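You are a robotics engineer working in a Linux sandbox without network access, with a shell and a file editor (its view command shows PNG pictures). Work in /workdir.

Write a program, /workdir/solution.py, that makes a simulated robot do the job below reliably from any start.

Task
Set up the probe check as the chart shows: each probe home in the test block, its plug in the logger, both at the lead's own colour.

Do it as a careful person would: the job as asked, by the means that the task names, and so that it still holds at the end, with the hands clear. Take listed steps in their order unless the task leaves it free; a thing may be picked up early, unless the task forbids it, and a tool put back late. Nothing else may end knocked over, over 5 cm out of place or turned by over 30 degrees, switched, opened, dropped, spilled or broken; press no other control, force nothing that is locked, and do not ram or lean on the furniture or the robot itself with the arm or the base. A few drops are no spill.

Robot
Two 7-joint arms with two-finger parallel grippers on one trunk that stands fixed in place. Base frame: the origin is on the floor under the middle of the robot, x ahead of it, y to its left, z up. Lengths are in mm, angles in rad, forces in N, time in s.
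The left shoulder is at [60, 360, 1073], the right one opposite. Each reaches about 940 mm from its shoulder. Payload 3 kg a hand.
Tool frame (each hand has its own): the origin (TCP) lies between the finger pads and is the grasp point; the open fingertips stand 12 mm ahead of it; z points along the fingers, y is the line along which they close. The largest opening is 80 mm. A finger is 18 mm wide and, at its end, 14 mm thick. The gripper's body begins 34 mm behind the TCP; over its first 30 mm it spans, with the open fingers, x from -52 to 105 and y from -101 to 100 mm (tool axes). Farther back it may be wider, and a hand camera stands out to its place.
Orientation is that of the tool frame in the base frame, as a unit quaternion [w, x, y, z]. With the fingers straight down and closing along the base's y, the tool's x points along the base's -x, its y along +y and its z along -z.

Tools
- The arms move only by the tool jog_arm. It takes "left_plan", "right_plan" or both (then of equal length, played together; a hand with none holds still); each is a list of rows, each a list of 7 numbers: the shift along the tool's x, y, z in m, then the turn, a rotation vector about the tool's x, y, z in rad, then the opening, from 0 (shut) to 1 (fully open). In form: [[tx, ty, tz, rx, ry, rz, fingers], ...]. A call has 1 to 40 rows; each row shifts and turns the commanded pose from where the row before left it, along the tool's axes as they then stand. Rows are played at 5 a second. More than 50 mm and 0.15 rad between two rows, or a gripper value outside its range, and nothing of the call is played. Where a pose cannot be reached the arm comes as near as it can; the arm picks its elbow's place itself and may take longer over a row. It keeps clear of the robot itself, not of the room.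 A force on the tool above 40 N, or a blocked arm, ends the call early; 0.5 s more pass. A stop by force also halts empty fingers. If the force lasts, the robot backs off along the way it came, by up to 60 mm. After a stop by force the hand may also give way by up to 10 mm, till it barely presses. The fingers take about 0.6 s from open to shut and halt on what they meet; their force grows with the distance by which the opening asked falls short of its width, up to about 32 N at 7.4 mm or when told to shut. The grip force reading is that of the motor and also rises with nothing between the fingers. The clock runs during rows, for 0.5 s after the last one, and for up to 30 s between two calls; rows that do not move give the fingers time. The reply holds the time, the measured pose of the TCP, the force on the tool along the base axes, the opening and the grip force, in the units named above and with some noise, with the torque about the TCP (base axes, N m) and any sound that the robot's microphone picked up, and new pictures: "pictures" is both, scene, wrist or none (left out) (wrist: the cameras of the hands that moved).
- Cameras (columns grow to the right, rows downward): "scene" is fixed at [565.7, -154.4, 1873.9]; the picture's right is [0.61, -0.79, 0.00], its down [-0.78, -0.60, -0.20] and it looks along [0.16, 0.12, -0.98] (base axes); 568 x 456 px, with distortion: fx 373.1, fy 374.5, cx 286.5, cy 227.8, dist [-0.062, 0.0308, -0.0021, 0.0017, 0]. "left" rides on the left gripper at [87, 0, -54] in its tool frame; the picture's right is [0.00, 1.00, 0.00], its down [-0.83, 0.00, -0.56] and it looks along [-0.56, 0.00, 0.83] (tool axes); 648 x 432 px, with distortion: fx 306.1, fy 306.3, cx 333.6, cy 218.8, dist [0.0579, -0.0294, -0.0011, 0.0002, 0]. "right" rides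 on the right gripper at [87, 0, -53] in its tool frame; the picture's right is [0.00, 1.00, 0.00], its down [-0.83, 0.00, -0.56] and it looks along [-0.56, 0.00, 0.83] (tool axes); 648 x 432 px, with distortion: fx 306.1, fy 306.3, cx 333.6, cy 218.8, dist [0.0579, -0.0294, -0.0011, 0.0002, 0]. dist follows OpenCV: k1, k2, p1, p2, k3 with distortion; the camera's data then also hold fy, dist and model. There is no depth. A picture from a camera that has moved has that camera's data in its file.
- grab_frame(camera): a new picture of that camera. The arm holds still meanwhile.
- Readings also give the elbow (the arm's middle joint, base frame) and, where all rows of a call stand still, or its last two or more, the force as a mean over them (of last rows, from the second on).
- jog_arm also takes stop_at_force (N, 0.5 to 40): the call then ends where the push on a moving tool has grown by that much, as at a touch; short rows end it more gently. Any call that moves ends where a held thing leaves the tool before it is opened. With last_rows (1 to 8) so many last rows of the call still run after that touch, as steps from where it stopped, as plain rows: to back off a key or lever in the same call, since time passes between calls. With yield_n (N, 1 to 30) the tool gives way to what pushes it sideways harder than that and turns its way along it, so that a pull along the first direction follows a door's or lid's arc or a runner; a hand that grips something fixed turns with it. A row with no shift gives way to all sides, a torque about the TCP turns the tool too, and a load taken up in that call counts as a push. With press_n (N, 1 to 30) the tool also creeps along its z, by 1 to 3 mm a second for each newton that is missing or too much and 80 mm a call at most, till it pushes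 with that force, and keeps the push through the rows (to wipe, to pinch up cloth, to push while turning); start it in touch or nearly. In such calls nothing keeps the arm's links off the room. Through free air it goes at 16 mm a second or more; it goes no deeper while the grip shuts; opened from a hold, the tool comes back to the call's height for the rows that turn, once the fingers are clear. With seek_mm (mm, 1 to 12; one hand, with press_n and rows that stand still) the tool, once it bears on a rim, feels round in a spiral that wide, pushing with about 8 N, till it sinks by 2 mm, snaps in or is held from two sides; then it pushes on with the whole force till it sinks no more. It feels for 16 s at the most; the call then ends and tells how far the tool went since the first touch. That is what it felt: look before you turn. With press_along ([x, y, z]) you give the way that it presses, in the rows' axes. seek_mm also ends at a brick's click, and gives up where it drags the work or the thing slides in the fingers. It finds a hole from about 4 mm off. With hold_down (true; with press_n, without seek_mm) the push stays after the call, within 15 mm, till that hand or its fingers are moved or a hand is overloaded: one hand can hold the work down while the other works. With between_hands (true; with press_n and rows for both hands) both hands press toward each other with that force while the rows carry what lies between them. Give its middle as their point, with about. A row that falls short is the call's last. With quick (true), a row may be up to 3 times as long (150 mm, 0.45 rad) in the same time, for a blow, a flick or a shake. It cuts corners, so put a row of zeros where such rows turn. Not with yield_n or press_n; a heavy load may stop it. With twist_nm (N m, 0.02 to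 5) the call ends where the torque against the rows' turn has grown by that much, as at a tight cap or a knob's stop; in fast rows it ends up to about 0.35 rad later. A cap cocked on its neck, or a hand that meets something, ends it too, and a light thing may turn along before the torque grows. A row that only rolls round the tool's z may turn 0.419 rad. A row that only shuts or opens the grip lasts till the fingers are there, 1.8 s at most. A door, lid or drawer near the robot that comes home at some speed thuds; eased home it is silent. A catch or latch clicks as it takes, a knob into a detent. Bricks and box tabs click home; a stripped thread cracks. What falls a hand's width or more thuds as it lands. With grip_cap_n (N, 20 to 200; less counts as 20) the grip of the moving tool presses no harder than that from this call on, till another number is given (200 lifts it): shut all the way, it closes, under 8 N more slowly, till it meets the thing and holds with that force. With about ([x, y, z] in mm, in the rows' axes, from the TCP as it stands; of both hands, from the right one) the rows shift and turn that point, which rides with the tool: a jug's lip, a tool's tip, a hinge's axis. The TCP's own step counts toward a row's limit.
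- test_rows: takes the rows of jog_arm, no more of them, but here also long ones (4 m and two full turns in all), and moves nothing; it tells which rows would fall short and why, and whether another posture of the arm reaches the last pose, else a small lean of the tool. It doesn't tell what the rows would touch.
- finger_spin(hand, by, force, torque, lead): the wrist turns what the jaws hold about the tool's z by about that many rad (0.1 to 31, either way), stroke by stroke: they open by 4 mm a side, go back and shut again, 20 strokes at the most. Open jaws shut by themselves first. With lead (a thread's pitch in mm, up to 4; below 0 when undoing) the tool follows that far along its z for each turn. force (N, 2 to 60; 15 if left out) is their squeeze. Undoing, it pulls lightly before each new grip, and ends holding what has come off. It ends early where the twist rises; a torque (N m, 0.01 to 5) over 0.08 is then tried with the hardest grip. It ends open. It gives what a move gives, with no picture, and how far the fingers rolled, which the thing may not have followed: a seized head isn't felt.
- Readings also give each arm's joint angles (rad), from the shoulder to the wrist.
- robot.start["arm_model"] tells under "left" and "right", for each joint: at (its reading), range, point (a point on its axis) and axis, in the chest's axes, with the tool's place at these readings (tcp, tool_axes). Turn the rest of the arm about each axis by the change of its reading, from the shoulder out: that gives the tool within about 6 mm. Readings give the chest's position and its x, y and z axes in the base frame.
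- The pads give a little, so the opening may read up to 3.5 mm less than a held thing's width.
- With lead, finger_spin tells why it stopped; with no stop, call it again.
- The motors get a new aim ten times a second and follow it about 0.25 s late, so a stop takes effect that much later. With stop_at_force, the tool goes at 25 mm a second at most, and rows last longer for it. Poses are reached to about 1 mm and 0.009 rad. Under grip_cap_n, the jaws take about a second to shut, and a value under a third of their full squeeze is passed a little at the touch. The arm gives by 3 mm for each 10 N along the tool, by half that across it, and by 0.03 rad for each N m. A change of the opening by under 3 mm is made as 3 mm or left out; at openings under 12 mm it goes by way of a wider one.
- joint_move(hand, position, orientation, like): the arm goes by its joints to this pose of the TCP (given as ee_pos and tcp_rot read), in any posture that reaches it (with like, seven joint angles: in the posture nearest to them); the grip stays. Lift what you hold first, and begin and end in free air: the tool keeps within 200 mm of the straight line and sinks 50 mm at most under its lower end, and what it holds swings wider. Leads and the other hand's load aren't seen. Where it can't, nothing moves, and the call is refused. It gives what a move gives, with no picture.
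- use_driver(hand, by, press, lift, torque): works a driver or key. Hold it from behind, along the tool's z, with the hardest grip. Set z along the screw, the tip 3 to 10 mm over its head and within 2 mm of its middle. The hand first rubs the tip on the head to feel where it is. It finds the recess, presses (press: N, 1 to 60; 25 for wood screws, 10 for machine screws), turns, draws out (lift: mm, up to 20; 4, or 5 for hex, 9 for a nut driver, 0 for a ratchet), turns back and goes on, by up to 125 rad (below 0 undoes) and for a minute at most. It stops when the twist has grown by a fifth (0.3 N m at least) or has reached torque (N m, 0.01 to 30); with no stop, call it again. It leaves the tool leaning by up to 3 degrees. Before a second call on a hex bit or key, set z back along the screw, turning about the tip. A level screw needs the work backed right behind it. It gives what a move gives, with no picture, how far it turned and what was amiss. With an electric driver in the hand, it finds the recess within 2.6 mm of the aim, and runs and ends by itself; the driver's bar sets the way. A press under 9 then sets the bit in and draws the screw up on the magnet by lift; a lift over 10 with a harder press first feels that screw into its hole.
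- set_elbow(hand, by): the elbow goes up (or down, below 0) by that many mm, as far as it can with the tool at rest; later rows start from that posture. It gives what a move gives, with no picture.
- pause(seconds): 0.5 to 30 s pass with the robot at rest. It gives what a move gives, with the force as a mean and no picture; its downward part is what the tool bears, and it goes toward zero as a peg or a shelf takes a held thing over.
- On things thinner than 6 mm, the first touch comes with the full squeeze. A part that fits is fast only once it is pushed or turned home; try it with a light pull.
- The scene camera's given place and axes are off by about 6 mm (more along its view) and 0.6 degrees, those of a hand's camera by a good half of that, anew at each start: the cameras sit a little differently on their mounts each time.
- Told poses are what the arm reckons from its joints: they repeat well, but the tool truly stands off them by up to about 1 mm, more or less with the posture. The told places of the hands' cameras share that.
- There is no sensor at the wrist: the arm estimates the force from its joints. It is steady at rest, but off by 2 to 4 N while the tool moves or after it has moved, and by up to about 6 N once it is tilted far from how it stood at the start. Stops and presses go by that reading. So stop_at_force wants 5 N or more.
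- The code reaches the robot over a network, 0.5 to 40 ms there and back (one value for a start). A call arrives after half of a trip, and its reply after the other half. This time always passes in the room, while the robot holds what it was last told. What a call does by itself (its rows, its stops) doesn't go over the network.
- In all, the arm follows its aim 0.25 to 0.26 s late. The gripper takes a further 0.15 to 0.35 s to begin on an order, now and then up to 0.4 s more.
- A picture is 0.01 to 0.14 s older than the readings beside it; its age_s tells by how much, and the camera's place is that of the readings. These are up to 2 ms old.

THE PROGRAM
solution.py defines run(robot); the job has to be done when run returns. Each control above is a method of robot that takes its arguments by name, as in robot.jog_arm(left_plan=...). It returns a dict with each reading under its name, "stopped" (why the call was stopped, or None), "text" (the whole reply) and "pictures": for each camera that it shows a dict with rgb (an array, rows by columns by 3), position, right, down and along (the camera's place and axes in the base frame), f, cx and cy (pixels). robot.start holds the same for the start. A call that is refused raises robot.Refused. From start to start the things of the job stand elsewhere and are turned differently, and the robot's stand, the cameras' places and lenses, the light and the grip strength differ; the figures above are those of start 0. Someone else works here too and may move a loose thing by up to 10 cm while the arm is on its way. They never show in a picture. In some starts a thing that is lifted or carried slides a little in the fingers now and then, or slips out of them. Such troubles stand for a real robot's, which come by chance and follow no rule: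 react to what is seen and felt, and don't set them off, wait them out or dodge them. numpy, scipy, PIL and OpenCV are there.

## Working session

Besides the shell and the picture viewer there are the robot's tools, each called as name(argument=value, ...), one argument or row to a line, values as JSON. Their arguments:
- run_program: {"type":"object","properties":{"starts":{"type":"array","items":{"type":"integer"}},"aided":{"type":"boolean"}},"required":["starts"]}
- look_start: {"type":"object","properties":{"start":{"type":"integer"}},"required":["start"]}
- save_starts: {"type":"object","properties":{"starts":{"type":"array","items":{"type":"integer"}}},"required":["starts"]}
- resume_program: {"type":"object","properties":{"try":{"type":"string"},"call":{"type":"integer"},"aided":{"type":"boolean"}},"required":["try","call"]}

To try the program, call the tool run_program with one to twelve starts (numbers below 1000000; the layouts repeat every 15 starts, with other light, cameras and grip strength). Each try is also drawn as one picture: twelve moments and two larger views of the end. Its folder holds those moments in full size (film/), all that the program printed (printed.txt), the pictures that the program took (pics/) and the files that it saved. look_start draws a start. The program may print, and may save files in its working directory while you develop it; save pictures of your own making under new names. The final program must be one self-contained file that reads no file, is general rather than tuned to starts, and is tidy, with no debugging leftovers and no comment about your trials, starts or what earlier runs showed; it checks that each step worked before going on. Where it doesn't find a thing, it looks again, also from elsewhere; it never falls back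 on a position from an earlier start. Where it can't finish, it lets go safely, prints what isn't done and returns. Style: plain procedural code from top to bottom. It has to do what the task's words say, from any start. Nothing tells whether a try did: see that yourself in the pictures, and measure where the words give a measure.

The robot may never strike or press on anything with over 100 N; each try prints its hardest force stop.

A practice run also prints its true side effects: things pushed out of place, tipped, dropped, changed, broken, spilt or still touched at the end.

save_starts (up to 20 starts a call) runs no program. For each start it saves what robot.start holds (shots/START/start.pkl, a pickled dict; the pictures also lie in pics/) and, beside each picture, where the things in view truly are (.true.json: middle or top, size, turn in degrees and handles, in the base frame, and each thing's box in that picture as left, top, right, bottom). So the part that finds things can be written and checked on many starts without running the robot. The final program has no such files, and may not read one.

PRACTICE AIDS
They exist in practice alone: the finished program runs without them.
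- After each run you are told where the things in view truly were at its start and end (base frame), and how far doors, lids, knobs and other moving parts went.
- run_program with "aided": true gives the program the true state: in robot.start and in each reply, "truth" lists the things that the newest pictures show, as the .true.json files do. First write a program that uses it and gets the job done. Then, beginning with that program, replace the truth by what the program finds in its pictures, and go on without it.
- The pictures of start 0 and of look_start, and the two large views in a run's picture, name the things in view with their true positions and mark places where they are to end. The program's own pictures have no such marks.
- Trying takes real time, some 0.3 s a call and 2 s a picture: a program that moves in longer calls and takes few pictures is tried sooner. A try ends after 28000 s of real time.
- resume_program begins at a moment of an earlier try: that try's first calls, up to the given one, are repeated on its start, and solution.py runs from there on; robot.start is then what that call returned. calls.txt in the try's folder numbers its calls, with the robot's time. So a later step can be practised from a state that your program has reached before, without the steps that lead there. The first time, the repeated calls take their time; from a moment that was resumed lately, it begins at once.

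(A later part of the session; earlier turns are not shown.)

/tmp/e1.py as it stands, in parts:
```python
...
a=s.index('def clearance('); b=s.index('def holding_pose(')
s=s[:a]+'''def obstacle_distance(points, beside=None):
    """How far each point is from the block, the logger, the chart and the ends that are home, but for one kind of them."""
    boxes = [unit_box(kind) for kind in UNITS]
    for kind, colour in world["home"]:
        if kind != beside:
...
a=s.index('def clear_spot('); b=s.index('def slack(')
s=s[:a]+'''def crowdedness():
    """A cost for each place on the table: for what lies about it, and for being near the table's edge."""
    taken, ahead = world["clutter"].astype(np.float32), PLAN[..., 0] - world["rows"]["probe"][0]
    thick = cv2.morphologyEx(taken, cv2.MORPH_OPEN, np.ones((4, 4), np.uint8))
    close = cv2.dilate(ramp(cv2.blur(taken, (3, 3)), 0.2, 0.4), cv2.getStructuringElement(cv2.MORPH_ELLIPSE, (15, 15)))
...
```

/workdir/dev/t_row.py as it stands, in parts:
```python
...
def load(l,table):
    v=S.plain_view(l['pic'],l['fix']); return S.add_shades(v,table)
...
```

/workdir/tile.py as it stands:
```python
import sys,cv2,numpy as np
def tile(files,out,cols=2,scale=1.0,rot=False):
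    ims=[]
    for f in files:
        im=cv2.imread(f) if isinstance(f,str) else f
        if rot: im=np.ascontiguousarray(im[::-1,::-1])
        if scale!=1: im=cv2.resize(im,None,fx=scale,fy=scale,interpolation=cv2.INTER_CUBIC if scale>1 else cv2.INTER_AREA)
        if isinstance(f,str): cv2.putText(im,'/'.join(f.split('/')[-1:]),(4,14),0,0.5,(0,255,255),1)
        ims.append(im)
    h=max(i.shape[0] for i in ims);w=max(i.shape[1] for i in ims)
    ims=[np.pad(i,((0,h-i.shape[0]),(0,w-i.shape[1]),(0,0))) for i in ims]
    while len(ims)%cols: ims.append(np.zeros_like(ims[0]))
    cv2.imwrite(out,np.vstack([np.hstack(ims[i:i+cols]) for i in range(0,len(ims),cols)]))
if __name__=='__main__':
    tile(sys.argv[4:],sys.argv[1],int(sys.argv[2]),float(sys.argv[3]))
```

```bash
cd /workdir; cat dev/p2_move.py; cat dev/p3_pick.py
```

```text
# ---------------------------------------------------------------- moving the hands

UPRIGHT = [0.0, -0.6, 0.0, 2.75, 0.0, 1.0, 0.0]


def orientation(angles):
    angles = np.asarray(angles, float)
    turns = Rotation.from_euler("ZYX", angles.reshape(-1, 3) * [1, -1, 1])
    return turns.as_matrix().reshape(angles.shape + (3,)) * [-1.0, 1.0, -1.0]


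def bearing(hand, position):
    return np.arctan2(position[..., 1] - 360.0 * SIDE[hand], position[..., 0] - 60.0)


def wrist_yaw(hand, position, yaw):
    """The same yaw, counted in the turn that the last joint can give."""
    return nearest_turn(yaw, bearing(hand, position) - 45 * DEG * SIDE[hand])


def spare_reach(hand, position, angles):
    """How many mm the arm has to spare at this pose; below zero it is out of reach or past the last joint's end."""
    fingers = orientation(angles)[..., 2]
    arm = position - 207.0 * fingers - [60.0, 360.0 * SIDE[hand], 1073.0]
    along = np.sum(arm * fingers, -1)
    spare = 719.4 - np.hypot(along, np.sqrt(np.sum(arm * arm, -1) - along ** 2) - 88.0)
    twist = np.abs(SIDE[hand] * (np.asarray(angles)[..., 0] - bearing(hand, position)) / DEG + 45)
    return np.minimum(spare, 3 * (158 - twist))


def tool_pose(hand):
    reading = world["reading"]
    position = np.array(reading[hand + "_ee_pos"], float)
    w, x, y, z = reading[hand + "_tcp_rot"]
    axes = Rotation.from_quat([x, y, z, w]).as_matrix()
    angles = Rotation.from_matrix(axes * [-1.0, 1.0, -1.0]).as_euler("ZYX") * [1, -1, 1]
    angles[0] = nearest_turn(angles[0], bearing(hand, position) + SIDE[hand] * reading[hand + "_joint angles"][6])
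    return position, angles


def holds(hand):
    return world["grip"][hand] == 0 and 9.0 < world["reading"][hand + "_opening"] < 15.0


def path_rows(hand, path, grip, step):
    (position, angles), rows = tool_pose(hand), []
    axes = orientation(angles)
    for goal, goal_angles in path:
        goal, goal_angles = np.asarray(goal, float), np.asarray(goal_angles, float)
        count = int(max(np.linalg.norm(goal - position) / step, np.linalg.norm(goal_angles - angles) / 0.13)) + 1
        for i in range(1, count + 1):
            after = orientation(angles + (goal_angles - angles) * i / count)
            shift, turn = (goal - position) @ axes / count / 1000, Rotation.from_matrix(axes.T @ after).as_rotvec()
            rows.append([*map(float, shift), *map(float, turn), grip])
            axes = after
        position, angles = goal, goal_angles
    return rows


def move(hand, *path, opening=None, step=40.0, rest=0, picture=False, **options):
    """Takes the hand through the poses (position, angles) and then rests for some rows. Returns the reply."""
    grip = world["grip"][hand] if opening is None else float(opening) / 80.0
    rows = path_rows(hand, path, grip, step) + [[0.0] * 6 + [grip]] * rest
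    for first in range(0, len(rows), 40):
        pictures = "wrist" if picture and first + 40 >= len(rows) else "none"
        reading = world["robot"].jog_arm(**{hand + "_plan": rows[first:first + 40]}, pictures=pictures, **options)
        world["reading"], world["grip"][hand] = reading, grip
        trace(hand, reading, path)  #DEBUG
        if reading["stopped"]:
            break
    return reading


def look(hand, *path, **options):
    """Moves the hand, lets it settle and returns what its camera sees."""
    reading = move(hand, *path, rest=3, picture=True, **options)
    if reading["stopped"]:
        reading = move(hand, rest=3, picture=True)
    view = plain_view(reading["pictures"][hand], world["fix"][hand])
    keep(hand, reading)  #DEBUG
    if hand not in world["table"]:
        world["table"][hand] = table_colour(view)
    return add_shades(view, world["table"][hand])


def route(hand, position, angles, height=TABLE + 160):
    """A way to a pose that goes over the logger, and turns the hand only well in front of the chart."""
    start, attitude = tool_pose(hand)
    position, angles = np.asarray(position, float), np.asarray(angles, float)
    way = [([*start[:2], max(start[2], height)], attitude), ([min(start[0], 720), start[1], max(start[2], height)], attitude),
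           ([min(position[0], 720), position[1], max(position[2], height)], angles),
           ([*position[:2], max(position[2], height)], angles), (position, angles)]
    before = [(start, attitude)] + way
    return [b for a, b in zip(before, way) if np.linalg.norm(np.subtract(a[0], b[0])) > 1 or b is way[2]]


def park(hand):
    """Takes the hand to the side, and sets its arm upright again if the elbow has swung out."""
    if world["parked"][hand]:
        return
    reading = move(hand, *route(hand, (390, 450 * SIDE[hand], TABLE + 290), (0, 0, 0)))
    world["parked"][hand] = not reading["stopped"]
    if world["parked"][hand] and abs(reading[hand + "_joint angles"][2]) > 0.4:
        try:
            world["reading"] = world["robot"].joint_move(hand=hand, position=reading[hand + "_ee_pos"],
                                                         orientation=reading[hand + "_tcp_rot"], like=UPRIGHT)
            trace(hand, world["reading"], []); note("! posture", reading[hand + "_joint angles"][2], world["reading"][hand + "_joint angles"][2])  #DEBUG
        except world["robot"].Refused as refusal:
            print("The arm stays as it is:", refusal)


def use(hand):
    """Gets the other hand out of the way, and this one's arm into a good posture if it is empty."""
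    park(OTHER[hand])
    if abs(world["reading"][hand + "_joint angles"][2]) > 1.0 and not holds(hand):
        park(hand)
    world["parked"][hand] = False


# ---------------------------------------------------------------- finding the block and the logger

def find_rows(view):
    """Finds both rows and the order of their colours in a view that shows them whole."""
    found = {kind: read_colours(view, kind, search_row(view, kind)[0]) for kind in UNITS}
    note("rows", [(f[0], round(float(f[2]), 2), "".join(c[0] for c in f[1])) for f in found.values()])  #DEBUG
    if min(match for _, _, match in found.values()) < 0.55:
        return False
    world["rows"] = {kind: row for kind, (row, _, _) in found.items()}
    world["order"] = {kind: order for kind, (_, order, _) in found.items()}
    return True


def locate_units():
    """Looks for the block and the logger from one place after another, unless they are located. Returns whether they are."""
    for hand, y in (("left", 0), ("right", 0), ("left", 150), ("right", -150), ("left", 300), ("right", -300)):
        if not world["located"]:
            use(hand)
            world["located"] = find_rows(look(hand, *route(hand, (560, y, TABLE + 260), (0, 12 * DEG, 0)), opening=80))
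    return world["located"]


def calibrate(hand):
    """Finds how the hand's camera truly sits on its mount, from several views of the sockets."""
    use(hand)
    side, middle, seen = SIDE[hand], world["rows"]["probe"], []
    prior = x = np.r_[np.zeros(6), world["rows"]["probe"], world["rows"]["plug"]]
    for dx, dy, z, yaw, pitch, roll in ((-110, 30, 250, 0, 10, 0), (-80, 30, 140, 0, 8, 0), (-60, -20, 110, 25, 5, 0),
                                        (20, 40, 180, 0, -10, 0), (-50, 110, 110, -35, 10, 0), (-60, 70, 150, 0, 22, -15)):
        position = (middle[0] + dx, middle[1] + side * dy, TABLE + z)
        angles = np.array([side * yaw, pitch, side * roll]) * DEG
        view = look(hand, *([(position, angles)] if seen else route(hand, position, angles)), opening=80)
        for i, kind in enumerate(UNITS):
            fit = fit_row(view, kind)
            if fit:
                seen.append((view, i, fit[1]))
        if not seen:
            continue

        def residuals(x):
            return np.concatenate([row_misfit(with_fix(v, x), x[6 + 4 * i:10 + 4 * i], edges) for v, i, edges in seen])

        x = solve(residuals, prior, [3, 3, 4, 0.6, 0.6, 0.6] + 2 * [20, 20, 1, 0.1], x, 2.0, 3)
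        x = solve(residuals, prior, [3, 3, 4, 0.6, 0.6, 0.6] + 2 * [20, 20, 1, 0.1], x, 0.4, 5)
        world["fix"][hand], world["rows"] = x[:6], {"probe": x[6:10], "plug": x[10:14]}
    note("calibrated", hand, x, len(seen), np.median(np.abs(residuals(x))).round(2))  #DEBUG
    return len(seen) >= 6


# ---------------------------------------------------------------- finding an end and planning its grasp

PLAN = grid(440, 900, -520, 520, TABLE + 3, 2.0)


def note_wall(view):
    """Records how far back the table is free, before something large and white: the chart."""
    points = grid(840, 1100, -750, 750, TABLE, 2.0)
    pixels = project(view, points)
    white = (sample(view["shades"]["white"], pixels) > 0.5) & (pixels[..., 1] < 305) & ~hidden(view, points)
    white = cv2.morphologyEx(white.astype(np.uint8), cv2.MORPH_OPEN, np.ones((4, 24), np.uint8))
    white = cv2.morphologyEx(cv2.morphologyEx(white, cv2.MORPH_CLOSE, np.ones((13, 13), np.uint8)), cv2.MORPH_OPEN, np.ones((15, 15), np.uint8))
    front = np.where(white.any(0), points[white.argmax(0), 0, 0], 1100.0)
    world["wall"] = np.minimum(world["wall"], cv2.erode(front[None], np.ones((1, 21), np.uint8))[0])


def note_clutter(view, own):
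    """Records where anything but the own lead lies on the table."""
    pixels = project(view, PLAN)
    free = cv2.dilate(view["shades"][own], np.ones((5, 5), np.uint8)) if own else 0.0
    taken = 1.0 - sample(np.maximum(view["bare"], free), pixels, np.nan)
    world["clutter"] = np.where(np.isfinite(taken) & (pixels[..., 1] < 300) & ~hidden(view, PLAN), taken, world["clutter"])


def seated_pose(kind, colour):
    row = world["rows"][kind]
    return np.r_[socket_place(kind, colour) - ENDS[kind]["half"] * direction(row[3]), row[3], 0.0]


def loose_ends(view, colour):
    """The well seen ends of this lead, leaving out those that are home."""
    ends = [end for end in spot_ends(view, colour) if end["score"] > 1.0 and (end["kind"], colour) not in world["home"]]
    for kind in ENDS:
        if (kind, colour) in world["home"]:
            seat = project(view, seated_pose(kind, colour)[:3])
            size = 25 * view["f"] / np.linalg.norm(seated_pose(kind, colour)[:3] - view["position"])
            ends = [end for end in ends if np.linalg.norm(project(view, end["pose"][:3]) - seat) > size]
    return ends


def find(view, kind, colour, near):
    """The pose of a loose end of this kind, or of the piece of cord nearest to a place; or None."""
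    if kind == "cord":
        return next(iter(cord_pieces(view, colour, near)), None)
    poses = {end["kind"]: end["pose"] for end in loose_ends(view, colour)[::-1]}
    if kind in poses:
        poses[kind], _ = climb(lambda trials: end_score(view, colour, kind, trials), poses[kind], [1, 1, 0, 0.04, 0])
    world["ends"].update({(seen, colour): pose for seen, pose in poses.items()})
    return poses.get(kind)


def look_down(x, y, height, yaw=0.0, hand=None):
    """A view of the table around a place, from the hand on that side."""
    if hand is None:
        hand = "left" if y > 0 else "right"
        hand = OTHER[hand] if world["parked"][hand] and abs(y) < 120 else hand
    use(hand)
    move(hand, *route(hand, (np.clip(x, 560, 760), y, TABLE + height), (yaw, -10 * DEG, 0)))
    view = look(hand, opening=80)
    tag("search")  #DEBUG
    return view


def survey(hand, own=None):
    """Looks over this hand's side of the table, and notes the ends and the clutter there. Returns the last view."""
    best, y = {}, world["rows"]["probe"][1] + 240 * SIDE[hand]
    use(hand)
    for x, z, pitch in ((640, 230, -12), (720, 250, 2))[:1 if own else 2]:
        view = look(hand, *route(hand, (x, y, TABLE + z), (0, pitch * DEG, 0)), opening=80)
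        tag("survey")  #DEBUG
        note_wall(view)
        for kind in UNITS:
            fit = fit_row(view, kind)
            if fit and np.linalg.norm(fit[0] - world["rows"][kind]) > 5:
                note("! moved", kind, (fit[0] - world["rows"][kind]).round())  #DEBUG
                world["rows"][kind] = fit[0]
        note_clutter(view, own)
        for colour in COLOURS:
            for end in loose_ends(view, colour):
                if end["score"] > best.get((end["kind"], colour), 0):
                    best[end["kind"], colour], world["ends"][end["kind"], colour] = end["score"], end["pose"]
    return view


def likely_place(kind, colour):
    ends = world["ends"]
    return ends.get((kind, colour), ends.get(("plug", colour), ends.get(("probe", colour), seated_pose(kind, colour))))


def search_end(kind, colour):
    """Looks for an end from one place after another, beginning where it is likely to be. Returns its pose or None."""
    middle, guess = world["rows"]["probe"][1], likely_place(kind, colour)
    side = 1 if guess[1] > middle else -1
    places = [(guess[0] + 10, guess[1], 200, 0)]
    for s in (side, -side):
        places += [(620, middle + 220 * s, 230, 0), (750, middle + 260 * s, 230, 0), (580, middle + 40 * s, 200, 0),
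                   (760, middle + 60 * s, 260, 0), (660, middle + 300 * s, 200, -70 * s), (660, middle + 450 * s, 260, 0)]
    for x, y, height, yaw in places:
        pose = find(look_down(x, y, height, yaw * DEG), kind, colour, guess)
        if pose is not None:
            return pose
    return None


def hand_points(openings):
    """Points on the outside of the hand in the tool frame, for each opening; the first eight are the fingertips."""
    body = [(x, y, -35) for x in (-19, -6, 6, 19) for y in np.arange(-88, 89, 16)]
    body += [(x, y, z) for x in (-31, 31) for y in np.arange(-90, 91, 22.5) for z in (-46, -75, -110)]
    body += [(x, y, z) for x in (-18, 18) for y in (-101, 101) for z in (-45, -75, -110)]
    body += [(x, y, z) for y in (-24, 0, 24) for x, z in ((-52, -45), (-52, -81), (60, -45), (87, -43), (107, -68), (85, -95))]
    fingers = np.array([(x, s * y, z) for z, thick in ((12, 14), (-5, 19), (-22, 25)) for x in (-9, 9) for s in (-1, 1)
                        for y in (0.01, thick)])
    fingers = fingers + np.reshape(openings, (-1, 1, 1)) / 2 * np.sign(fingers) * [0, 1, 0]
    return np.concatenate([fingers, np.broadcast_to(body, (len(fingers), len(body), 3))], 1)


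def obstacle_distance(points, beside=None):
    """How far each point is from the block, the logger, the chart and the ends that are home, but for one kind of them."""
    boxes = [unit_box(kind) for kind in UNITS]
    for kind, colour in world["home"]:
        if kind != beside:
            size = np.array([ENDS[kind]["half"] + 5, ENDS[kind]["radius"], ENDS[kind]["radius"]])
            axes = row_axes(world["rows"][kind])
            boxes.append((seated_pose(kind, colour)[:3] - 5 * axes[0], axes, size))
    least = world["wall"][np.clip((points[..., 1] + 750) / 2, 0, 749).astype(int)] + 0.15 * (points[..., 2] - TABLE) - points[..., 0]
    for middle, axes, half in boxes:
        out = np.abs((points - middle) @ axes.T) - half
        least = np.minimum(least, np.linalg.norm(np.maximum(out, 0), axis=-1) + np.minimum(out.max(-1), 0))
    return least


def clearance(positions, angles, openings, beside=None):
    """The least distance from the hand to the obstacles, and from its body to the table."""
    points = positions[:, None] + hand_points(openings) @ np.swapaxes(orientation(angles), 1, 2)
    return np.minimum(obstacle_distance(points, beside).min(1), points[:, 24:, 2].min(1) - TABLE - 12)


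def holding_pose(held, centre, heading, roll=0.0):
    """The hand's pose that puts the held end (middle and axis in the tool frame) level at this place and heading."""
    axes = orientation((heading, np.arctan2(held[1][2], -held[1][0]), roll))
    axes = Rotation.from_rotvec(np.cross(axes @ held[1], direction(heading))).as_matrix() @ axes
    angles = Rotation.from_matrix(axes * [-1.0, 1.0, -1.0]).as_euler("ZYX") * [1, -1, 1]
    angles[0] = nearest_turn(angles[0], heading)
    return centre - axes @ held[0], angles


def seating_hand(kind, colour):
    """The hand on the socket's side pushes the end home; the other one steadies the block or the logger."""
    return "left" if world["order"][kind].index(colour) < 4 else "right"


def seating_roll(kind, colour, held, margin=0.0):
    """The least sideways lean with which the seating hand can put an end that is held so into its socket, or None."""
    hand, seat = seating_hand(kind, colour), seated_pose(kind, colour)
    if held[1][0] > -np.cos(29 * DEG) or not -2 < held[0][2] < 15:
        return None
    for roll in np.array([0, 3, -3, 6, -6]) * DEG:
        position, angles = holding_pose(held, seat[:3], seat[3], roll)
        room = clearance(position[None], angles[None], [18.0], kind)[0]
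        if spare_reach(hand, position, angles) > 3 + 3 * margin and room > 0.5 + margin and angles[1] > margin * DEG:
            return roll
    return None


def planned_hold(shift, pitch, depth=7.5):
    axis = np.array([-np.cos(pitch), 0.0, np.sin(pitch)])
    return np.array([0.0, 0.0, depth]) - shift * axis, axis


def clutter_cost(view, kind, pose, positions, angles, openings):
    """How much of other things lies where the fingers would come down, or between them and the end."""
    points = grid(pose[0] - 70, pose[0] + 70, pose[1] - 70, pose[1] + 70, pose[2] - 2, 1.0)
    local = np.abs((points - pose[:3]) @ np.array([direction(pose[3]), direction(pose[3] + np.pi / 2)]).T)
    shape = ENDS.get(kind, CORD)
    own = (local[..., 0] < shape["half"] + 12) & (local[..., 1] < shape["radius"] + 1.5)
    taken = ((sample(view["bare"], project(view, points), 1.0) < 0.5) & ~own).astype(np.uint8)
    thick = cv2.morphologyEx(taken, cv2.MORPH_OPEN, cv2.getStructuringElement(cv2.MORPH_ELLIPSE, (9, 9)))
    tips = np.array([(x, s * y, 10.0) for x in np.arange(-10, 11, 4) for s in (-1, 1) for y in np.arange(-5, 16, 2.5) + 0.01])
    sides = np.array([s for _ in range(6) for s in (-1, 1) for _ in range(9)])
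    tips = tips + openings[:, None, None] / 2 * sides[:, None] * [0, 1, 0]
    spots = (positions[:, None] + tips @ np.swapaxes(orientation(angles), 1, 2) - points[0, 0])[..., [1, 0]]
    return 25 * sample(taken.astype(np.float32), spots).mean(1) + 100 * sample(thick.astype(np.float32), spots).mean(1)


def plan_grasp(kind, colour, pose, view=None):
    """The best way to take an end or a cord that lies at this pose, or None. One that does not allow seating costs more."""
    radius, along = ENDS.get(kind, CORD)["radius"], direction(pose[3], pose[4])
    shifts = {"probe": (1.0, -3.0, 5.0, -7.0), "plug": (-2.5, -5.0, 2.0), "cord": (0.0,)}[kind]
    shift, slant, pitch, roll, turn, gap = combinations(
        shifts, np.arange(-45, 46, 15) * DEG, np.arange(-12, 25, 6) * DEG, np.arange(-8, 9, 4) * DEG, (0, np.pi), (5.0, 2.5)).T
    openings = 2 * radius / np.cos(slant) + 18 * np.tan(np.abs(slant)) + 2 * gap + 6 * (kind == "cord")
    angles = np.stack([pose[3] + slant + turn, pitch, roll], 1)
    axes, grips = orientation(angles), pose[:3] + shift[:, None] * along
    lowest = (hand_points(openings)[:, :8] @ axes[:, 2, :, None])[..., 0].min(1)
    depth = np.maximum(7.0, (1.0 - radius - lowest) / -axes[:, 2, 2])
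    positions = grips - depth[:, None] * axes[:, :, 2]
    room = np.minimum(*(clearance(positions + 2 * UP - back * axes[:, :, 2], angles, openings) for back in (0, 35)))
    cost = np.abs(pitch / DEG - 12) / 10 + (slant / DEG / 18) ** 2 + np.abs(roll / DEG) / 4 + np.abs(shift - shifts[0]) / 8
    cost += (5 - gap) / 4 + 3 * ramp(depth + radius, 16, 19) + 3 * ramp(room, 12, 2) + 1e3 * ((room < 2) | (depth + radius > 19))
    if view is not None:
        cost += clutter_cost(view, kind, pose, positions, angles, openings)
    plans, direct = [], np.zeros(len(cost), bool)
    if kind == "cord":
        cost += np.abs(roll / DEG) + np.abs(pitch / DEG) / 3
    else:
        for s, p in combinations(shifts, np.unique(pitch[pitch > 0])):
            if seating_roll(kind, colour, planned_hold(s, p), 2.5) is not None:
                direct |= (shift == s) & (pitch == p) & (turn == 0)
        cost += 14 * ~direct
    for hand in SIDE:
        angles[:, 0] = wrist_yaw(hand, positions, angles[:, 0])
        spare = spare_reach(hand, positions, angles)
        total = cost + 3 * ramp(spare, 25, 5) + 1e3 * (spare < 5) + ramp(spare, 150, 25)
        if kind != "cord" and hand != seating_hand(kind, colour):
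            total += 3 if kind == "probe" else 16
        i = total.argmin()
        note("plan", hand, round(total[i], 1), "shift", shift[i], "slant", round(slant[i] / DEG), (angles[i] / DEG).round(), "open", round(openings[i]), "depth", round(depth[i], 1), "room", round(room[i]), "spare", round(spare[i]), direct[i])  #DEBUG
        plans.append(dict(cost=total[i], hand=hand, position=positions[i], angles=angles[i].copy(), opening=openings[i],
                          grip=grips[i], pose=pose, view=view))
    plan = min(plans, key=lambda p: p["cost"])
    return plan if plan["cost"] < 1e3 else None


def held_pose(hand, held):
    position, angles = tool_pose(hand)
    centre, along = position + orientation(angles) @ held[0], orientation(angles) @ held[1]
    return np.r_[centre, np.arctan2(along[1], along[0]), np.arcsin(along[2])]


def check_hold(hand, kind, held, view):
    """The hold as the hand's own camera shows it, or None if the end is not seen there."""
    pose, share = fit_held(view, kind, held_pose(hand, held))
    position, angles = tool_pose(hand)
    seen = (pose[:3] - position) @ orientation(angles), direction(pose[3], pose[4]) @ orientation(angles)
    note("hold", seen[0], "yaw", round(seen[1][1] / DEG, 2), "pitch", round(np.arcsin(seen[1][2]) / DEG, 2), "share", round(share, 2))  #DEBUG
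    world["held"] = seen  #DEBUG
    return seen if share > 0.52 and holds(hand) else None


def cords_across(view, kind, colour, pose):
    """The colours of the other leads whose cords lie across the grip of the end at this pose, or loop over a plug."""
    half, heights = ENDS[kind]["half"] - 2, (6.0,) if kind == "probe" else (6.0, 20.0, 34.0)
    pixels = project(view, pose[:3] + np.array([grid(-half, half, -4.5, 5, z, 1.5) for z in heights]) @ row_axes(pose))
    distinct = [other for other in COLOURS if other not in (colour, "white", "brown") and (colour, other) != ("brown", "orange")]
    return [other for other in distinct if sample(view["shades"][other], pixels).mean((1, 2)).max() > 0.05]


def crowding(view, kind, colour, pose):
    """Shifts of the end in its own axes, and for each how many square mm of other things would lie close beside it."""
    shifts, shape = grid(-70, 71, -70, 71, 0.0, 1.0), ENDS[kind]
    pixels, along, across = project(view, pose[:3] - 2 * UP + shifts @ row_axes(pose)), shifts[..., 0], np.abs(shifts[..., 1])
    own = cv2.dilate(sample(view["shades"][colour], pixels), np.ones((5, 5), np.uint8)) > 0.4
    own |= (np.abs(along) < shape["half"] + 2) & (across < shape["radius"] + 1)
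    own |= (-16 < along + shape["half"]) & (along < shape["half"] + shape["pin"] + 8) & (across < np.where(along > 0, 3.5, 5.5))
    other = ((sample(view["bare"], pixels) < 0.5) & ~own).astype(np.float32)
    other = cv2.morphologyEx(other, cv2.MORPH_OPEN, np.ones((2, 2), np.uint8))
    return shifts, cv2.boxFilter(other, -1, (27, 2 * int(shape["half"]) + 19), normalize=False)


def lift_off(hand):
    position, angles = tool_pose(hand)
    move(hand, (position - 50 * orientation(angles)[:, 2], angles), step=15)


def line_up(kind, colour, plan):
    """Looks again from close by and plans anew, till the plan stands. Returns it, or None."""
    for _ in range(3):
        if plan is None:
            break
        hand, back = plan["hand"], -orientation(plan["angles"])[:, 2]
        use(hand)
        view = look(hand, *route(hand, plan["position"] + 85 * back, plan["angles"]), opening=max(plan["opening"], 30))
        tag("hover")  #DEBUG
        pose = find(view, kind, colour, plan["grip"])
        if pose is None:
            view = look_down(plan["grip"][0] + 10, plan["grip"][1], 180, hand=hand)
            pose = find(view, kind, colour, plan["grip"])
        if pose is None:
            break
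        note("hover", pose)  #DEBUG
        before, plan = plan, plan_grasp(kind, colour, pose, view)
        if plan and plan["hand"] == hand and np.linalg.norm(plan["grip"] - before["grip"]) < 25:
            return plan
    return None


def reach_down(hand, position, angles, opening):
    """Lowers the open hand along its fingers to this pose, or till it touches."""
    back = -orientation(angles)[:, 2]
    turning = abs(tool_pose(hand)[1][0] - angles[0]) > 50 * DEG or np.linalg.norm(tool_pose(hand)[0] - position) > 120
    way = route(hand, position + 85 * back, angles) if turning else []
    move(hand, *way, (position + 60 * back, angles), opening=opening, step=30)
    move(hand, (position + 22 * back, angles), step=20, rest=2)
    move(hand, (position, angles), step=5, rest=1, stop_at_force=9)


def run_up(kind, colour, plan):
    """How far ahead of a plug under a loop the fingers come down, to slide back from there and brush the loop away."""
    if kind != "plug" or not cords_across(plan["view"], kind, colour, plan["pose"]):
        return np.zeros(3)
    hand, view, angles, opening = plan["hand"], plan["view"], plan["angles"], plan["opening"]
    ways = np.arange(0, 61, 10)[:, None] * direction(plan["pose"][3])
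    tips = grid(-12, 13, -opening / 2 - 14, opening / 2 + 15, 12.0, 2.0).reshape(-1, 3) @ orientation(angles).T
    descent = tips - np.array([2, 14, 26])[:, None, None] * orientation(angles)[:, 2]
    others = np.max([view["shades"][other] for other in COLOURS if other not in (colour, "white", "brown")], 0)
    cost = 100 * sample(others, project(view, plan["position"] + ways[:, None] + descent.reshape(-1, 3))).mean(1)
    room = np.minimum(spare_reach(hand, plan["position"] + ways, angles), clearance(plan["position"] + ways + 2 * UP, angles[None], [opening]))
    note("! run up", cost.round(1), room.round())  #DEBUG
    return ways[np.argmin(cost + np.linalg.norm(ways, axis=1) / 40 + 100 * (room < 3))]


def set_aside(kind, colour, plan):
    """Moves an end away from a cord beside it, with the fingertips too high to catch that. Returns whether it did."""
    hand, pose = plan["hand"], plan["pose"]
    shifts, crowd = crowding(plan["view"], kind, colour, pose)
    note("crowd", crowd[70, 70], cords_across(plan["view"], kind, colour, pose))  #DEBUG
    if crowd[70, 70] < 25 or pose[2] > TABLE + 15 or cords_across(plan["view"], kind, colour, pose):
        return False
    cost = cv2.GaussianBlur(crowd, (0, 0), 5) + 0.2 * np.linalg.norm(shifts, axis=2)
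    cost += 1e4 * ((np.abs(shifts[..., 0] + 5) > 20) | (np.abs(shifts[..., 1]) > 45))
    shift = shifts[np.unravel_index(cost.argmin(), cost.shape)] @ row_axes(pose)
    start, angles = np.r_[plan["grip"][:2], TABLE + 16.6], plan["angles"] * [1, 0, 0]
    places, attitudes = np.array([start, start + shift]), np.array([angles, angles])
    note("! aside", crowd[70, 70], shift.round(), cost.min().round(), clearance(places, attitudes, [plan["opening"]] * 2))  #DEBUG
    if cost.min() > 30 or min(*spare_reach(hand, places, attitudes), *clearance(places, attitudes, [plan["opening"]] * 2)) < 2:
        return False
    reach_down(hand, start, angles, plan["opening"])
    move(hand, opening=0, rest=4)
    move(hand, (start + 6 * UP, angles), (start + shift + 6 * UP, angles), (start + shift + UP, angles), step=4, stop_at_force=8)
    move(hand, opening=22, rest=3)
    lift_off(hand)
    world["ends"][kind, colour] = pose + [*shift, 0, 0]
    return True


def take(kind, colour, pose):
    """Grasps the end at this pose and lifts it, unless a cord is caught with it. Returns the hand and the hold, or None."""
    plan = line_up(kind, colour, plan_grasp(kind, colour, pose))
    if plan and set_aside(kind, colour, plan):
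        plan = line_up(kind, colour, plan_grasp(kind, colour, world["ends"][kind, colour]))
    if plan is None:
        return None
    hand, pose, ahead = plan["hand"], plan["pose"], run_up(kind, colour, plan)
    reach_down(hand, plan["position"] + ahead + 2 * UP * ahead.any(), plan["angles"], plan["opening"])
    if ahead.any():
        move(hand, (plan["position"] + 2 * UP, plan["angles"]), (plan["position"], plan["angles"]), step=5, rest=1, stop_at_force=9)
    began = world["reading"]["t"]
    on_cord = move(hand, opening=0, rest=4)["t"] - began > 4.0
    position, angles = tool_pose(hand)
    axes = orientation(angles)
    along = direction(pose[3], pose[4]) @ axes
    axis = unit(along * [1, 0, 1])
    held = ((plan["grip"] - position) @ axes * [1, 0, 1] + ((pose[:3] - plan["grip"]) @ axes @ along) * axis, axis)
    world["held"] = held  #DEBUG
    if holds(hand) and not on_cord:
        view = look(hand, (position - 20 * axes[:, 2], angles), (position - 20 * axes[:, 2] + 40 * UP, angles), step=15)
        tag("lifted")  #DEBUG
        held = (check_hold(hand, kind, held, view) if axis[0] < 0 else None) or held
        if holds(hand) and not (kind == "probe" and cords_across(view, kind, colour, held_pose(hand, held))):
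            return hand, held
        if holds(hand):
            move(hand, (position - 20 * axes[:, 2], angles), (position + UP, angles), step=5, stop_at_force=8)
    note("! refused", on_cord, world["reading"][hand + "_opening"])  #DEBUG
    move(hand, opening=plan["opening"], rest=3)
    lift_off(hand)
    return None
```

```bash
cd /workdir; ls runs/030_start102/film; ls runs/030_start102/pics | head -20; cat runs/030_start102/pics/$(ls runs/030_start102/pics | grep json | sed -n 100p)
```

```text
00_0s.png
01_61s.png
02_128s.png
03_216s.png
04_337s.png
05_530s.png
06_822s.png
07_1013s.png
08_1254s.png
09_1551s.png
10_1910s.png
11_2243s.png
000_left.json
000_left.png
000_right.json
000_right.png
000_scene.json
000_scene.png
002_left.json
002_left.png
003_left.json
003_left.png
005_left.json
005_left.png
006_left.json
006_left.png
008_left.json
008_left.png
009_left.json
009_left.png
011_left.json
011_left.png
{"position": [488.4, 41.6, 872.4], "right": [0.0071, 1.0, 0.0016], "down": [0.6945, -0.0061, 0.7195], "along": [0.7194, -0.004, -0.6945], "f": 306.1, "cx": 333.6, "cy": 218.8, "fy": 306.3, "dist": [0.0579, -0.0294, -0.0011, 0.0002, 0], "model": "radial", "age_s": 0.04}
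```

```bash
cd /workdir; python - <<'E'
import json,glob,os
calls={int(l.split()[0]):float(l.split()[1]) for l in open('runs/030_start102/calls.txt')}
fs=sorted(glob.glob('runs/030_start102/pics/*.json'))
for f in fs:
    b=os.path.basename(f)[:-5]; n=int(b.split('_')[0])
    d=json.load(open(f))
    if n>330: print(b,calls.get(n),[round(v) for v in d['position']],[round(v,2) for v in d['along']])
E
```

```text
331_right 909.7 [487, -90, 871] [0.72, -0.01, -0.7]
335_right 922.6 [502, -91, 804] [0.72, -0.01, -0.69]
336_right 924.5 [510, -91, 804] [0.72, -0.01, -0.69]
339_right 931.6 [524, -91, 802] [0.72, -0.01, -0.69]
356_right 953.8 [537, -92, 858] [0.72, -0.0, -0.69]
357_right 956.9 [565, -284, 1041] [0.38, -0.0, -0.92]
359_left 961.8 [807, 335, 862] [0.22, -0.76, -0.61]
364_left 983.8 [793, 294, 849] [0.35, -0.63, -0.69]
370_left 1008.9 [490, -59, 947] [0.56, 0.0, -0.83]
377_right 1029.6 [459, -62, 872] [0.72, -0.01, -0.69]
383_right 1043.8 [473, -40, 847] [0.71, -0.12, -0.69]
384_right 1045.9 [487, -58, 870] [0.72, -0.02, -0.7]
388_right 1057.4 [504, -59, 805] [0.7, -0.01, -0.71]
389_right 1060.4 [510, -59, 806] [0.7, -0.01, -0.71]
392_right 1064.9 [524, -59, 806] [0.7, -0.01, -0.71]
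408_right 1083.4 [538, -60, 860] [0.72, -0.01, -0.69]
411_left 1090.5 [567, 195, 1040] [0.38, 0.0, -0.93]
413_right 1099.4 [783, -380, 861] [0.6, 0.52, -0.61]
418_right 1119.2 [820, -384, 838] [0.44, 0.66, -0.61]
423_right 1131.5 [471, 36, 946] [0.57, 0.0, -0.82]
431_left 1149.8 [488, 42, 872] [0.72, -0.0, -0.69]
436_left 1155.5 [501, 34, 849] [0.72, -0.0, -0.69]
437_left 1156.5 [487, 36, 870] [0.72, -0.0, -0.69]
441_left 1164.3 [502, 36, 805] [0.72, -0.0, -0.7]
442_left 1165.6 [510, 36, 805] [0.72, -0.0, -0.7]
445_left 1177.9 [524, 36, 805] [0.72, -0.0, -0.7]
463_left 1214.6 [540, 38, 861] [0.72, -0.0, -0.69]
464_left 1215.5 [565, 196, 1041] [0.38, 0.0, -0.92]
465_left 1217.8 [632, 196, 1041] [0.59, 0.0, -0.81]
467_right 1221.0 [566, -285, 1041] [0.38, 0.0, -0.93]
468_right 1224.5 [631, -284, 1040] [0.59, -0.0, -0.81]
470_left 1231.0 [554, 159, 873] [0.69, 0.2, -0.7]
475_left 1241.4 [569, 163, 849] [0.69, 0.2, -0.69]
477_left 1252.1 [607, 29, 927] [0.73, 0.01, -0.69]
481_left 1260.8 [624, 29, 866] [0.7, 0.02, -0.71]
482_left 1262.5 [626, 30, 863] [0.72, 0.0, -0.69]
483_left 1263.4 [630, 31, 863] [0.73, 0.0, -0.69]
486_left 1267.5 [643, 30, 863] [0.72, 0.0, -0.69]
496_left 1289.8 [638, 31, 917] [0.72, 0.0, -0.69]
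498_right 1295.4 [530, -213, 873] [0.71, -0.1, -0.69]
503_right 1312.0 [542, -212, 849] [0.71, -0.11, -0.69]
504_right 1313.8 [604, -66, 930] [0.72, 0.01, -0.7]
509_right 1323.6 [616, -66, 858] [0.76, 0.01, -0.66]
510_right 1325.3 [623, -67, 866] [0.7, 0.01, -0.71]
511_right 1326.6 [627, -67, 865] [0.7, 0.01, -0.71]
514_right 1329.3 [640, -67, 866] [0.7, 0.01, -0.71]
524_right 1352.3 [638, -66, 916] [0.72, 0.0, -0.7]
525_right 1355.5 [604, -234, 871] [0.43, -0.58, -0.69]
530_right 1366.2 [614, -246, 849] [0.43, -0.58, -0.69]
531_right 1371.5 [605, -97, 928] [0.71, 0.0, -0.7]
536_right 1381.2 [620, -99, 866] [0.71, 0.01, -0.7]
537_right 1383.2 [628, -99, 865] [0.71, 0.01, -0.7]
540_right 1395.6 [641, -99, 865] [0.71, 0.01, -0.71]
550_right 1412.6 [638, -98, 916] [0.72, 0.0, -0.7]
552_left 1418.1 [596, 203, 872] [0.55, 0.48, -0.69]
557_left 1431.7 [607, 213, 849] [0.55, 0.47, -0.69]
558_left 1433.0 [608, 62, 929] [0.72, 0.0, -0.69]
562_left 1448.2 [623, 63, 864] [0.72, -0.0, -0.69]
563_left 1450.4 [632, 62, 864] [0.72, -0.0, -0.69]
567_left 1458.8 [644, 63, 864] [0.72, -0.0, -0.69]
577_left 1477.7 [638, 64, 916] [0.72, 0.0, -0.69]
578_left 1479.2 [514, 37, 872] [0.5, 0.52, -0.69]
587_left 1501.5 [531, 128, 1009] [0.41, -0.0, -0.91]
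588_left 1503.2 [490, 26, 873] [0.55, 0.46, -0.69]
594_left 1520.7 [502, 40, 849] [0.56, 0.46, -0.69]
595_left 1522.9 [446, 242, 944] [0.57, -0.0, -0.82]
601_left 1531.2 [624, 159, 896] [0.68, 0.25, -0.69]
602_left 1532.9 [624, 159, 896] [0.68, 0.25, -0.69]
610_left 1553.7 [616, 229, 873] [0.71, -0.09, -0.69]
618_left 1574.8 [663, 193, 1007] [0.41, -0.0, -0.91]
619_left 1576.3 [612, 193, 892] [0.72, 0.02, -0.69]
620_left 1577.6 [612, 193, 892] [0.72, 0.02, -0.69]
622_left 1580.8 [659, 193, 988] [0.41, 0.01, -0.91]
630_left 1601.2 [652, 194, 1038] [0.41, 0.0, -0.91]
631_left 1607.1 [607, 214, 906] [0.55, -0.1, -0.83]
633_left 1615.1 [607, 214, 906] [0.55, -0.1, -0.83]
641_left 1627.6 [662, 194, 1009] [0.41, 0.01, -0.91]
642_left 1632.1 [611, 205, 886] [0.72, -0.06, -0.69]
643_left 1633.2 [611, 205, 886] [0.72, -0.06, -0.69]
651_left 1649.6 [653, 195, 1038] [0.41, -0.0, -0.91]
652_left 1651.3 [604, 218, 905] [0.55, -0.14, -0.83]
653_left 1653.2 [604, 218, 905] [0.55, -0.13, -0.83]
661_left 1670.7 [663, 193, 1008] [0.41, 0.01, -0.91]
662_left 1672.4 [608, 201, 889] [0.72, -0.04, -0.69]
663_left 1676.7 [609, 201, 889] [0.72, -0.04, -0.69]
672_left 1701.1 [654, 194, 1038] [0.41, 0.0, -0.91]
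673_left 1707.3 [606, 214, 909] [0.55, -0.12, -0.83]
674_left 1708.4 [606, 214, 910] [0.55, -0.12, -0.83]
682_left 1719.8 [664, 195, 1008] [0.41, -0.0, -0.91]
683_left 1725.0 [611, 201, 885] [0.72, -0.02, -0.69]
684_left 1726.2 [611, 201, 885] [0.72, -0.02, -0.69]
692_left 1741.6 [654, 194, 1038] [0.41, 0.01, -0.91]
693_left 1743.3 [609, 214, 899] [0.56, -0.11, -0.82]
701_left 1758.1 [665, 194, 1008] [0.4, 0.0, -0.91]
702_left 1759.4 [610, 193, 890] [0.72, 0.02, -0.69]
703_left 1764.8 [610, 193, 890] [0.72, 0.02, -0.69]
706_left 1771.4 [660, 194, 989] [0.41, 0.0, -0.91]
714_left 1790.3 [651, 194, 1038] [0.41, 0.0, -0.91]
715_left 1792.0 [611, 212, 899] [0.57, -0.09, -0.82]
723_left 1816.4 [662, 194, 1008] [0.41, 0.01, -0.91]
724_left 1817.5 [609, 203, 886] [0.72, -0.05, -0.69]
725_left 1819.4 [609, 203, 886] [0.72, -0.05, -0.69]
733_left 1834.9 [654, 194, 1038] [0.41, 0.01, -0.91]
734_left 1836.4 [611, 205, 907] [0.55, -0.06, -0.83]
735_left 1838.3 [611, 205, 907] [0.55, -0.06, -0.83]
743_left 1847.6 [663, 193, 1008] [0.41, 0.01, -0.91]
745_left 1851.6 [614, 196, 884] [0.73, 0.01, -0.69]
746_left 1857.7 [614, 196, 884] [0.73, 0.01, -0.69]
748_left 1864.3 [660, 192, 989] [0.41, 0.01, -0.91]
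756_left 1883.9 [652, 194, 1038] [0.41, 0.0, -0.91]
757_left 1890.1 [603, 218, 903] [0.54, -0.12, -0.83]
758_left 1892.0 [603, 218, 904] [0.54, -0.12, -0.83]
765_left 1909.6 [546, 180, 873] [0.38, 0.61, -0.69]
773_left 1943.9 [533, 225, 873] [0.59, 0.42, -0.69]
778_left 1957.8 [538, 242, 849] [0.63, 0.35, -0.69]
779_left 1961.6 [609, -2, 929] [0.72, -0.0, -0.69]
785_left 1978.8 [609, 2, 925] [0.72, 0.0, -0.7]
791_left 1991.8 [541, 78, 864] [0.72, -0.03, -0.69]
792_left 1992.7 [545, 76, 867] [0.71, -0.02, -0.71]
793_left 1994.4 [548, 76, 867] [0.71, -0.02, -0.71]
796_left 1997.7 [562, 76, 867] [0.7, -0.02, -0.71]
808_left 2027.5 [555, 78, 917] [0.72, -0.02, -0.69]
810_right 2031.0 [510, -336, 872] [0.5, -0.51, -0.7]
812_right 2038.3 [525, -419, 988] [0.41, 0.0, -0.91]
813_right 2043.2 [468, -250, 871] [0.58, -0.43, -0.69]
821_right 2057.4 [496, -325, 1008] [0.41, 0.0, -0.91]
822_right 2058.3 [546, -207, 872] [0.1, -0.71, -0.69]
831_right 2074.3 [486, -325, 1038] [0.41, 0.0, -0.91]
832_right 2075.7 [594, -342, 892] [-0.25, 0.5, -0.83]
841_right 2101.4 [575, -294, 1008] [0.41, 0.0, -0.91]
842_right 2103.9 [549, -268, 872] [0.69, -0.21, -0.69]
847_right 2121.7 [563, -272, 848] [0.69, -0.21, -0.69]
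848_right 2125.5 [520, -49, 929] [0.72, -0.03, -0.69]
852_right 2148.6 [533, -52, 865] [0.72, -0.02, -0.69]
853_right 2151.4 [537, -52, 867] [0.71, -0.02, -0.71]
854_right 2152.7 [542, -52, 866] [0.71, -0.02, -0.71]
857_right 2161.0 [554, -53, 866] [0.71, -0.02, -0.71]
868_right 2193.7 [551, -52, 915] [0.72, -0.02, -0.69]
869_right 2198.3 [500, -286, 872] [0.64, -0.33, -0.69]
871_right 2201.8 [591, -285, 872] [0.72, -0.04, -0.69]
876_right 2211.2 [601, -284, 848] [0.72, -0.05, -0.69]
877_right 2212.9 [518, -82, 928] [0.72, -0.03, -0.69]
881_right 2216.6 [534, -82, 863] [0.72, -0.03, -0.69]
882_right 2217.8 [540, -83, 862] [0.72, -0.03, -0.69]
885_right 2223.8 [554, -83, 863] [0.72, -0.02, -0.69]
895_right None [550, -83, 916] [0.72, -0.02, -0.7]
898_left None [559, 17, 944] [0.56, 0.01, -0.83]
899_left None [541, 70, 863] [0.72, -0.01, -0.69]
900_left None [479, 213, 898] [0.72, -0.1, -0.69]
901_left None [459, 183, 859] [0.72, -0.1, -0.69]
902_left None [456, 151, 859] [0.72, -0.1, -0.69]
903_left None [451, 120, 860] [0.72, -0.1, -0.69]
904_left None [563, 85, 1004] [0.56, 0.01, -0.83]
906_right None [464, 25, 946] [0.57, 0.0, -0.82]
907_right None [564, -35, 1003] [0.56, 0.0, -0.83]
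909_left None [566, 325, 1041] [0.38, 0.0, -0.93]
910_left None [632, 325, 1041] [0.59, -0.0, -0.81]
912_right None [565, -156, 1040] [0.38, 0.0, -0.93]
913_right None [631, -156, 1041] [0.59, -0.0, -0.81]
917_left None [652, 190, 1038] [0.41, 0.0, -0.91]
918_left None [591, 317, 892] [0.11, -0.55, -0.83]
927_left None [580, 218, 1009] [0.41, 0.0, -0.91]
928_left None [662, 313, 874] [0.35, -0.63, -0.69]
933_left None [665, 300, 852] [0.35, -0.63, -0.7]
934_left None [521, 46, 931] [0.71, -0.02, -0.7]
938_left None [537, 45, 867] [0.71, -0.02, -0.7]
939_left None [543, 45, 867] [0.72, -0.02, -0.7]
942_left None [556, 44, 867] [0.71, -0.02, -0.7]
952_left None [554, 46, 917] [0.72, -0.02, -0.69]
953_left None [464, 145, 945] [0.57, -0.0, -0.82]
954_left None [564, 86, 1005] [0.56, 0.0, -0.83]
956_right None [463, 25, 946] [0.56, 0.01, -0.83]
957_right None [564, -34, 1003] [0.56, -0.0, -0.83]
```

```bash
cd /workdir; P=runs/030_start102/pics; python tile.py pics/a.png 3 0.75 $P/577_left.png $P/578_left.png $P/587_left.png $P/588_left.png $P/594_left.png $P/595_left.png $P/601_left.png $P/602_left.png $P/610_left.png $P/618_left.png $P/619_left.png $P/622_left.png
```

```text
(no output)
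```

View /workdir/pics/a.png

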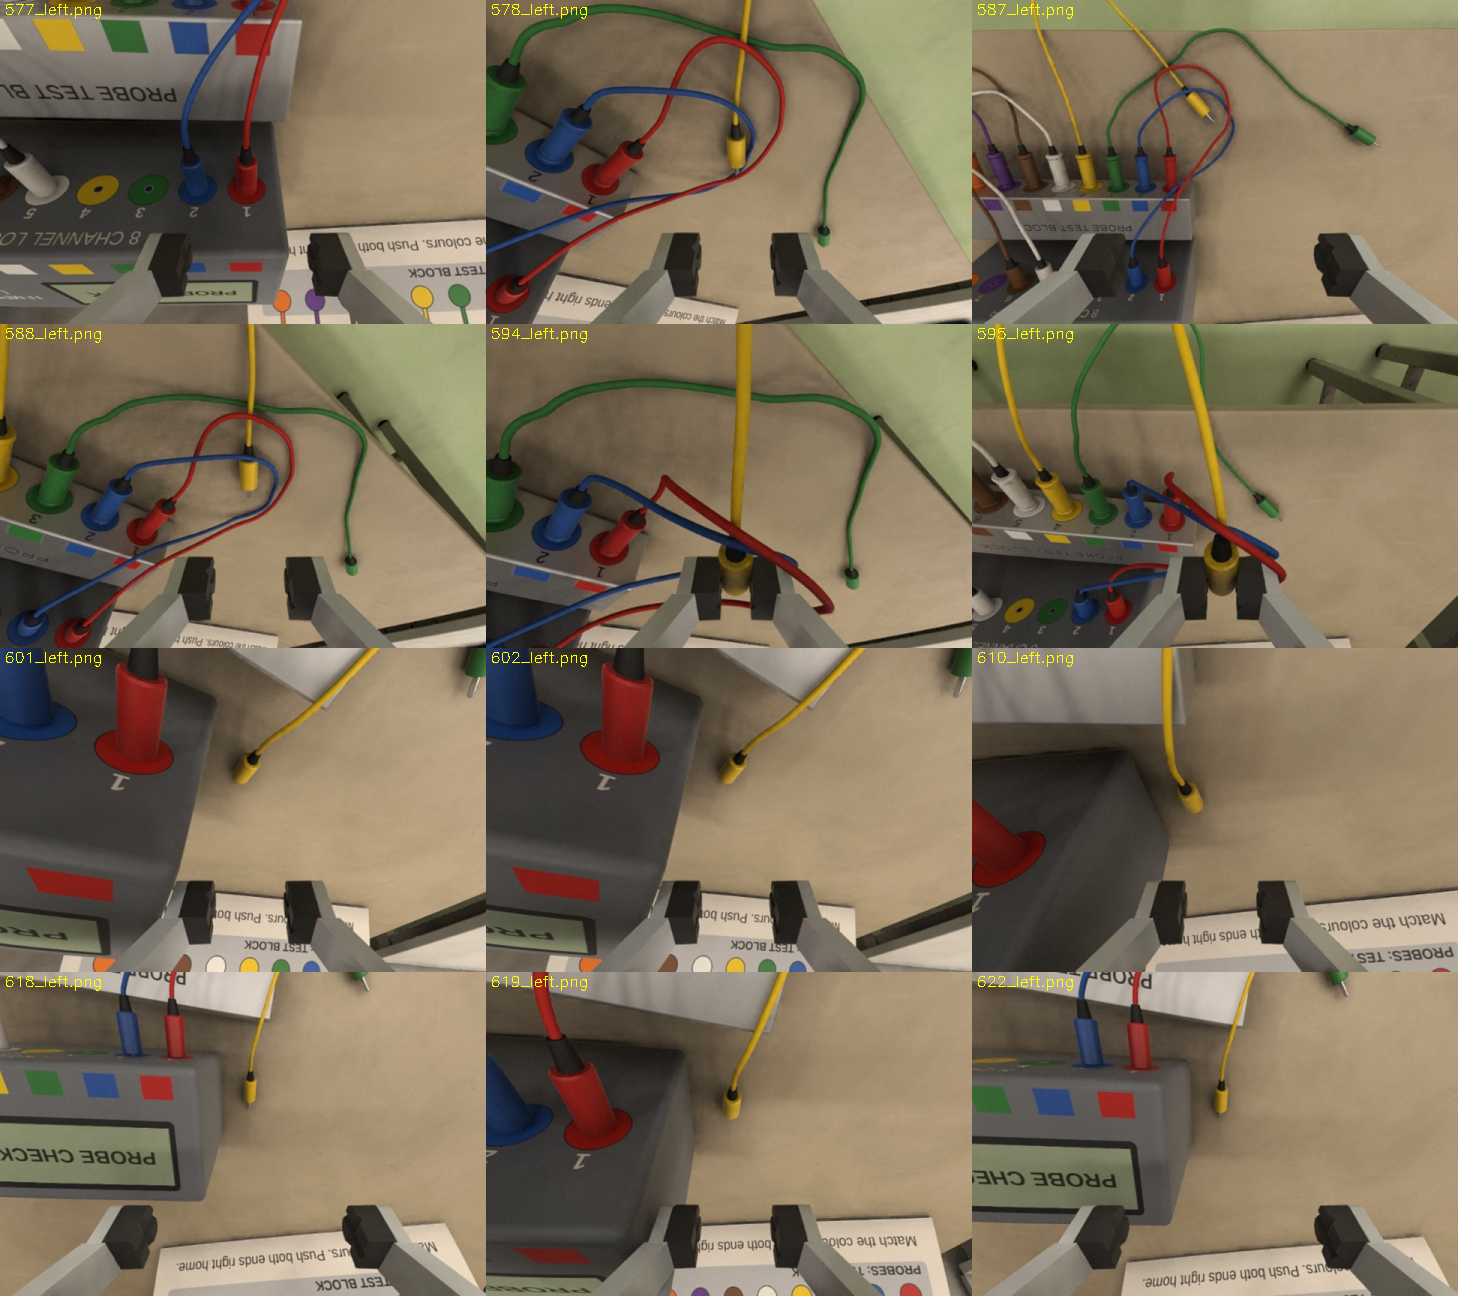

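```bash
cd /workdir; P=runs/030_start102/pics; python - <<'E'
import json,glob,os
fs=sorted(glob.glob('/workdir/runs/030_start102/pics/*left.json'))
out=[]
for f in fs:
    d=json.load(open(f))
    if d['position'][2]>1030 and int(os.path.basename(f)[:3])<600: out.append(f[:-5]+'.png'); print(os.path.basename(f),[round(v) for v in d['position']])
os.system('cd /workdir; python tile.py pics/a.png 3 0.75 '+' '.join(out[:12]))
E
```

```text
000_left.json [529, 168, 1122]
002_left.json [464, 1, 1035]
012_left.json [566, 196, 1040]
014_left.json [631, 196, 1041]
123_left.json [567, 195, 1040]
154_left.json [490, 242, 1038]
210_left.json [566, 196, 1042]
264_left.json [568, 196, 1042]
267_left.json [623, 103, 1037]
411_left.json [567, 195, 1040]
464_left.json [565, 196, 1041]
465_left.json [632, 196, 1041]
```

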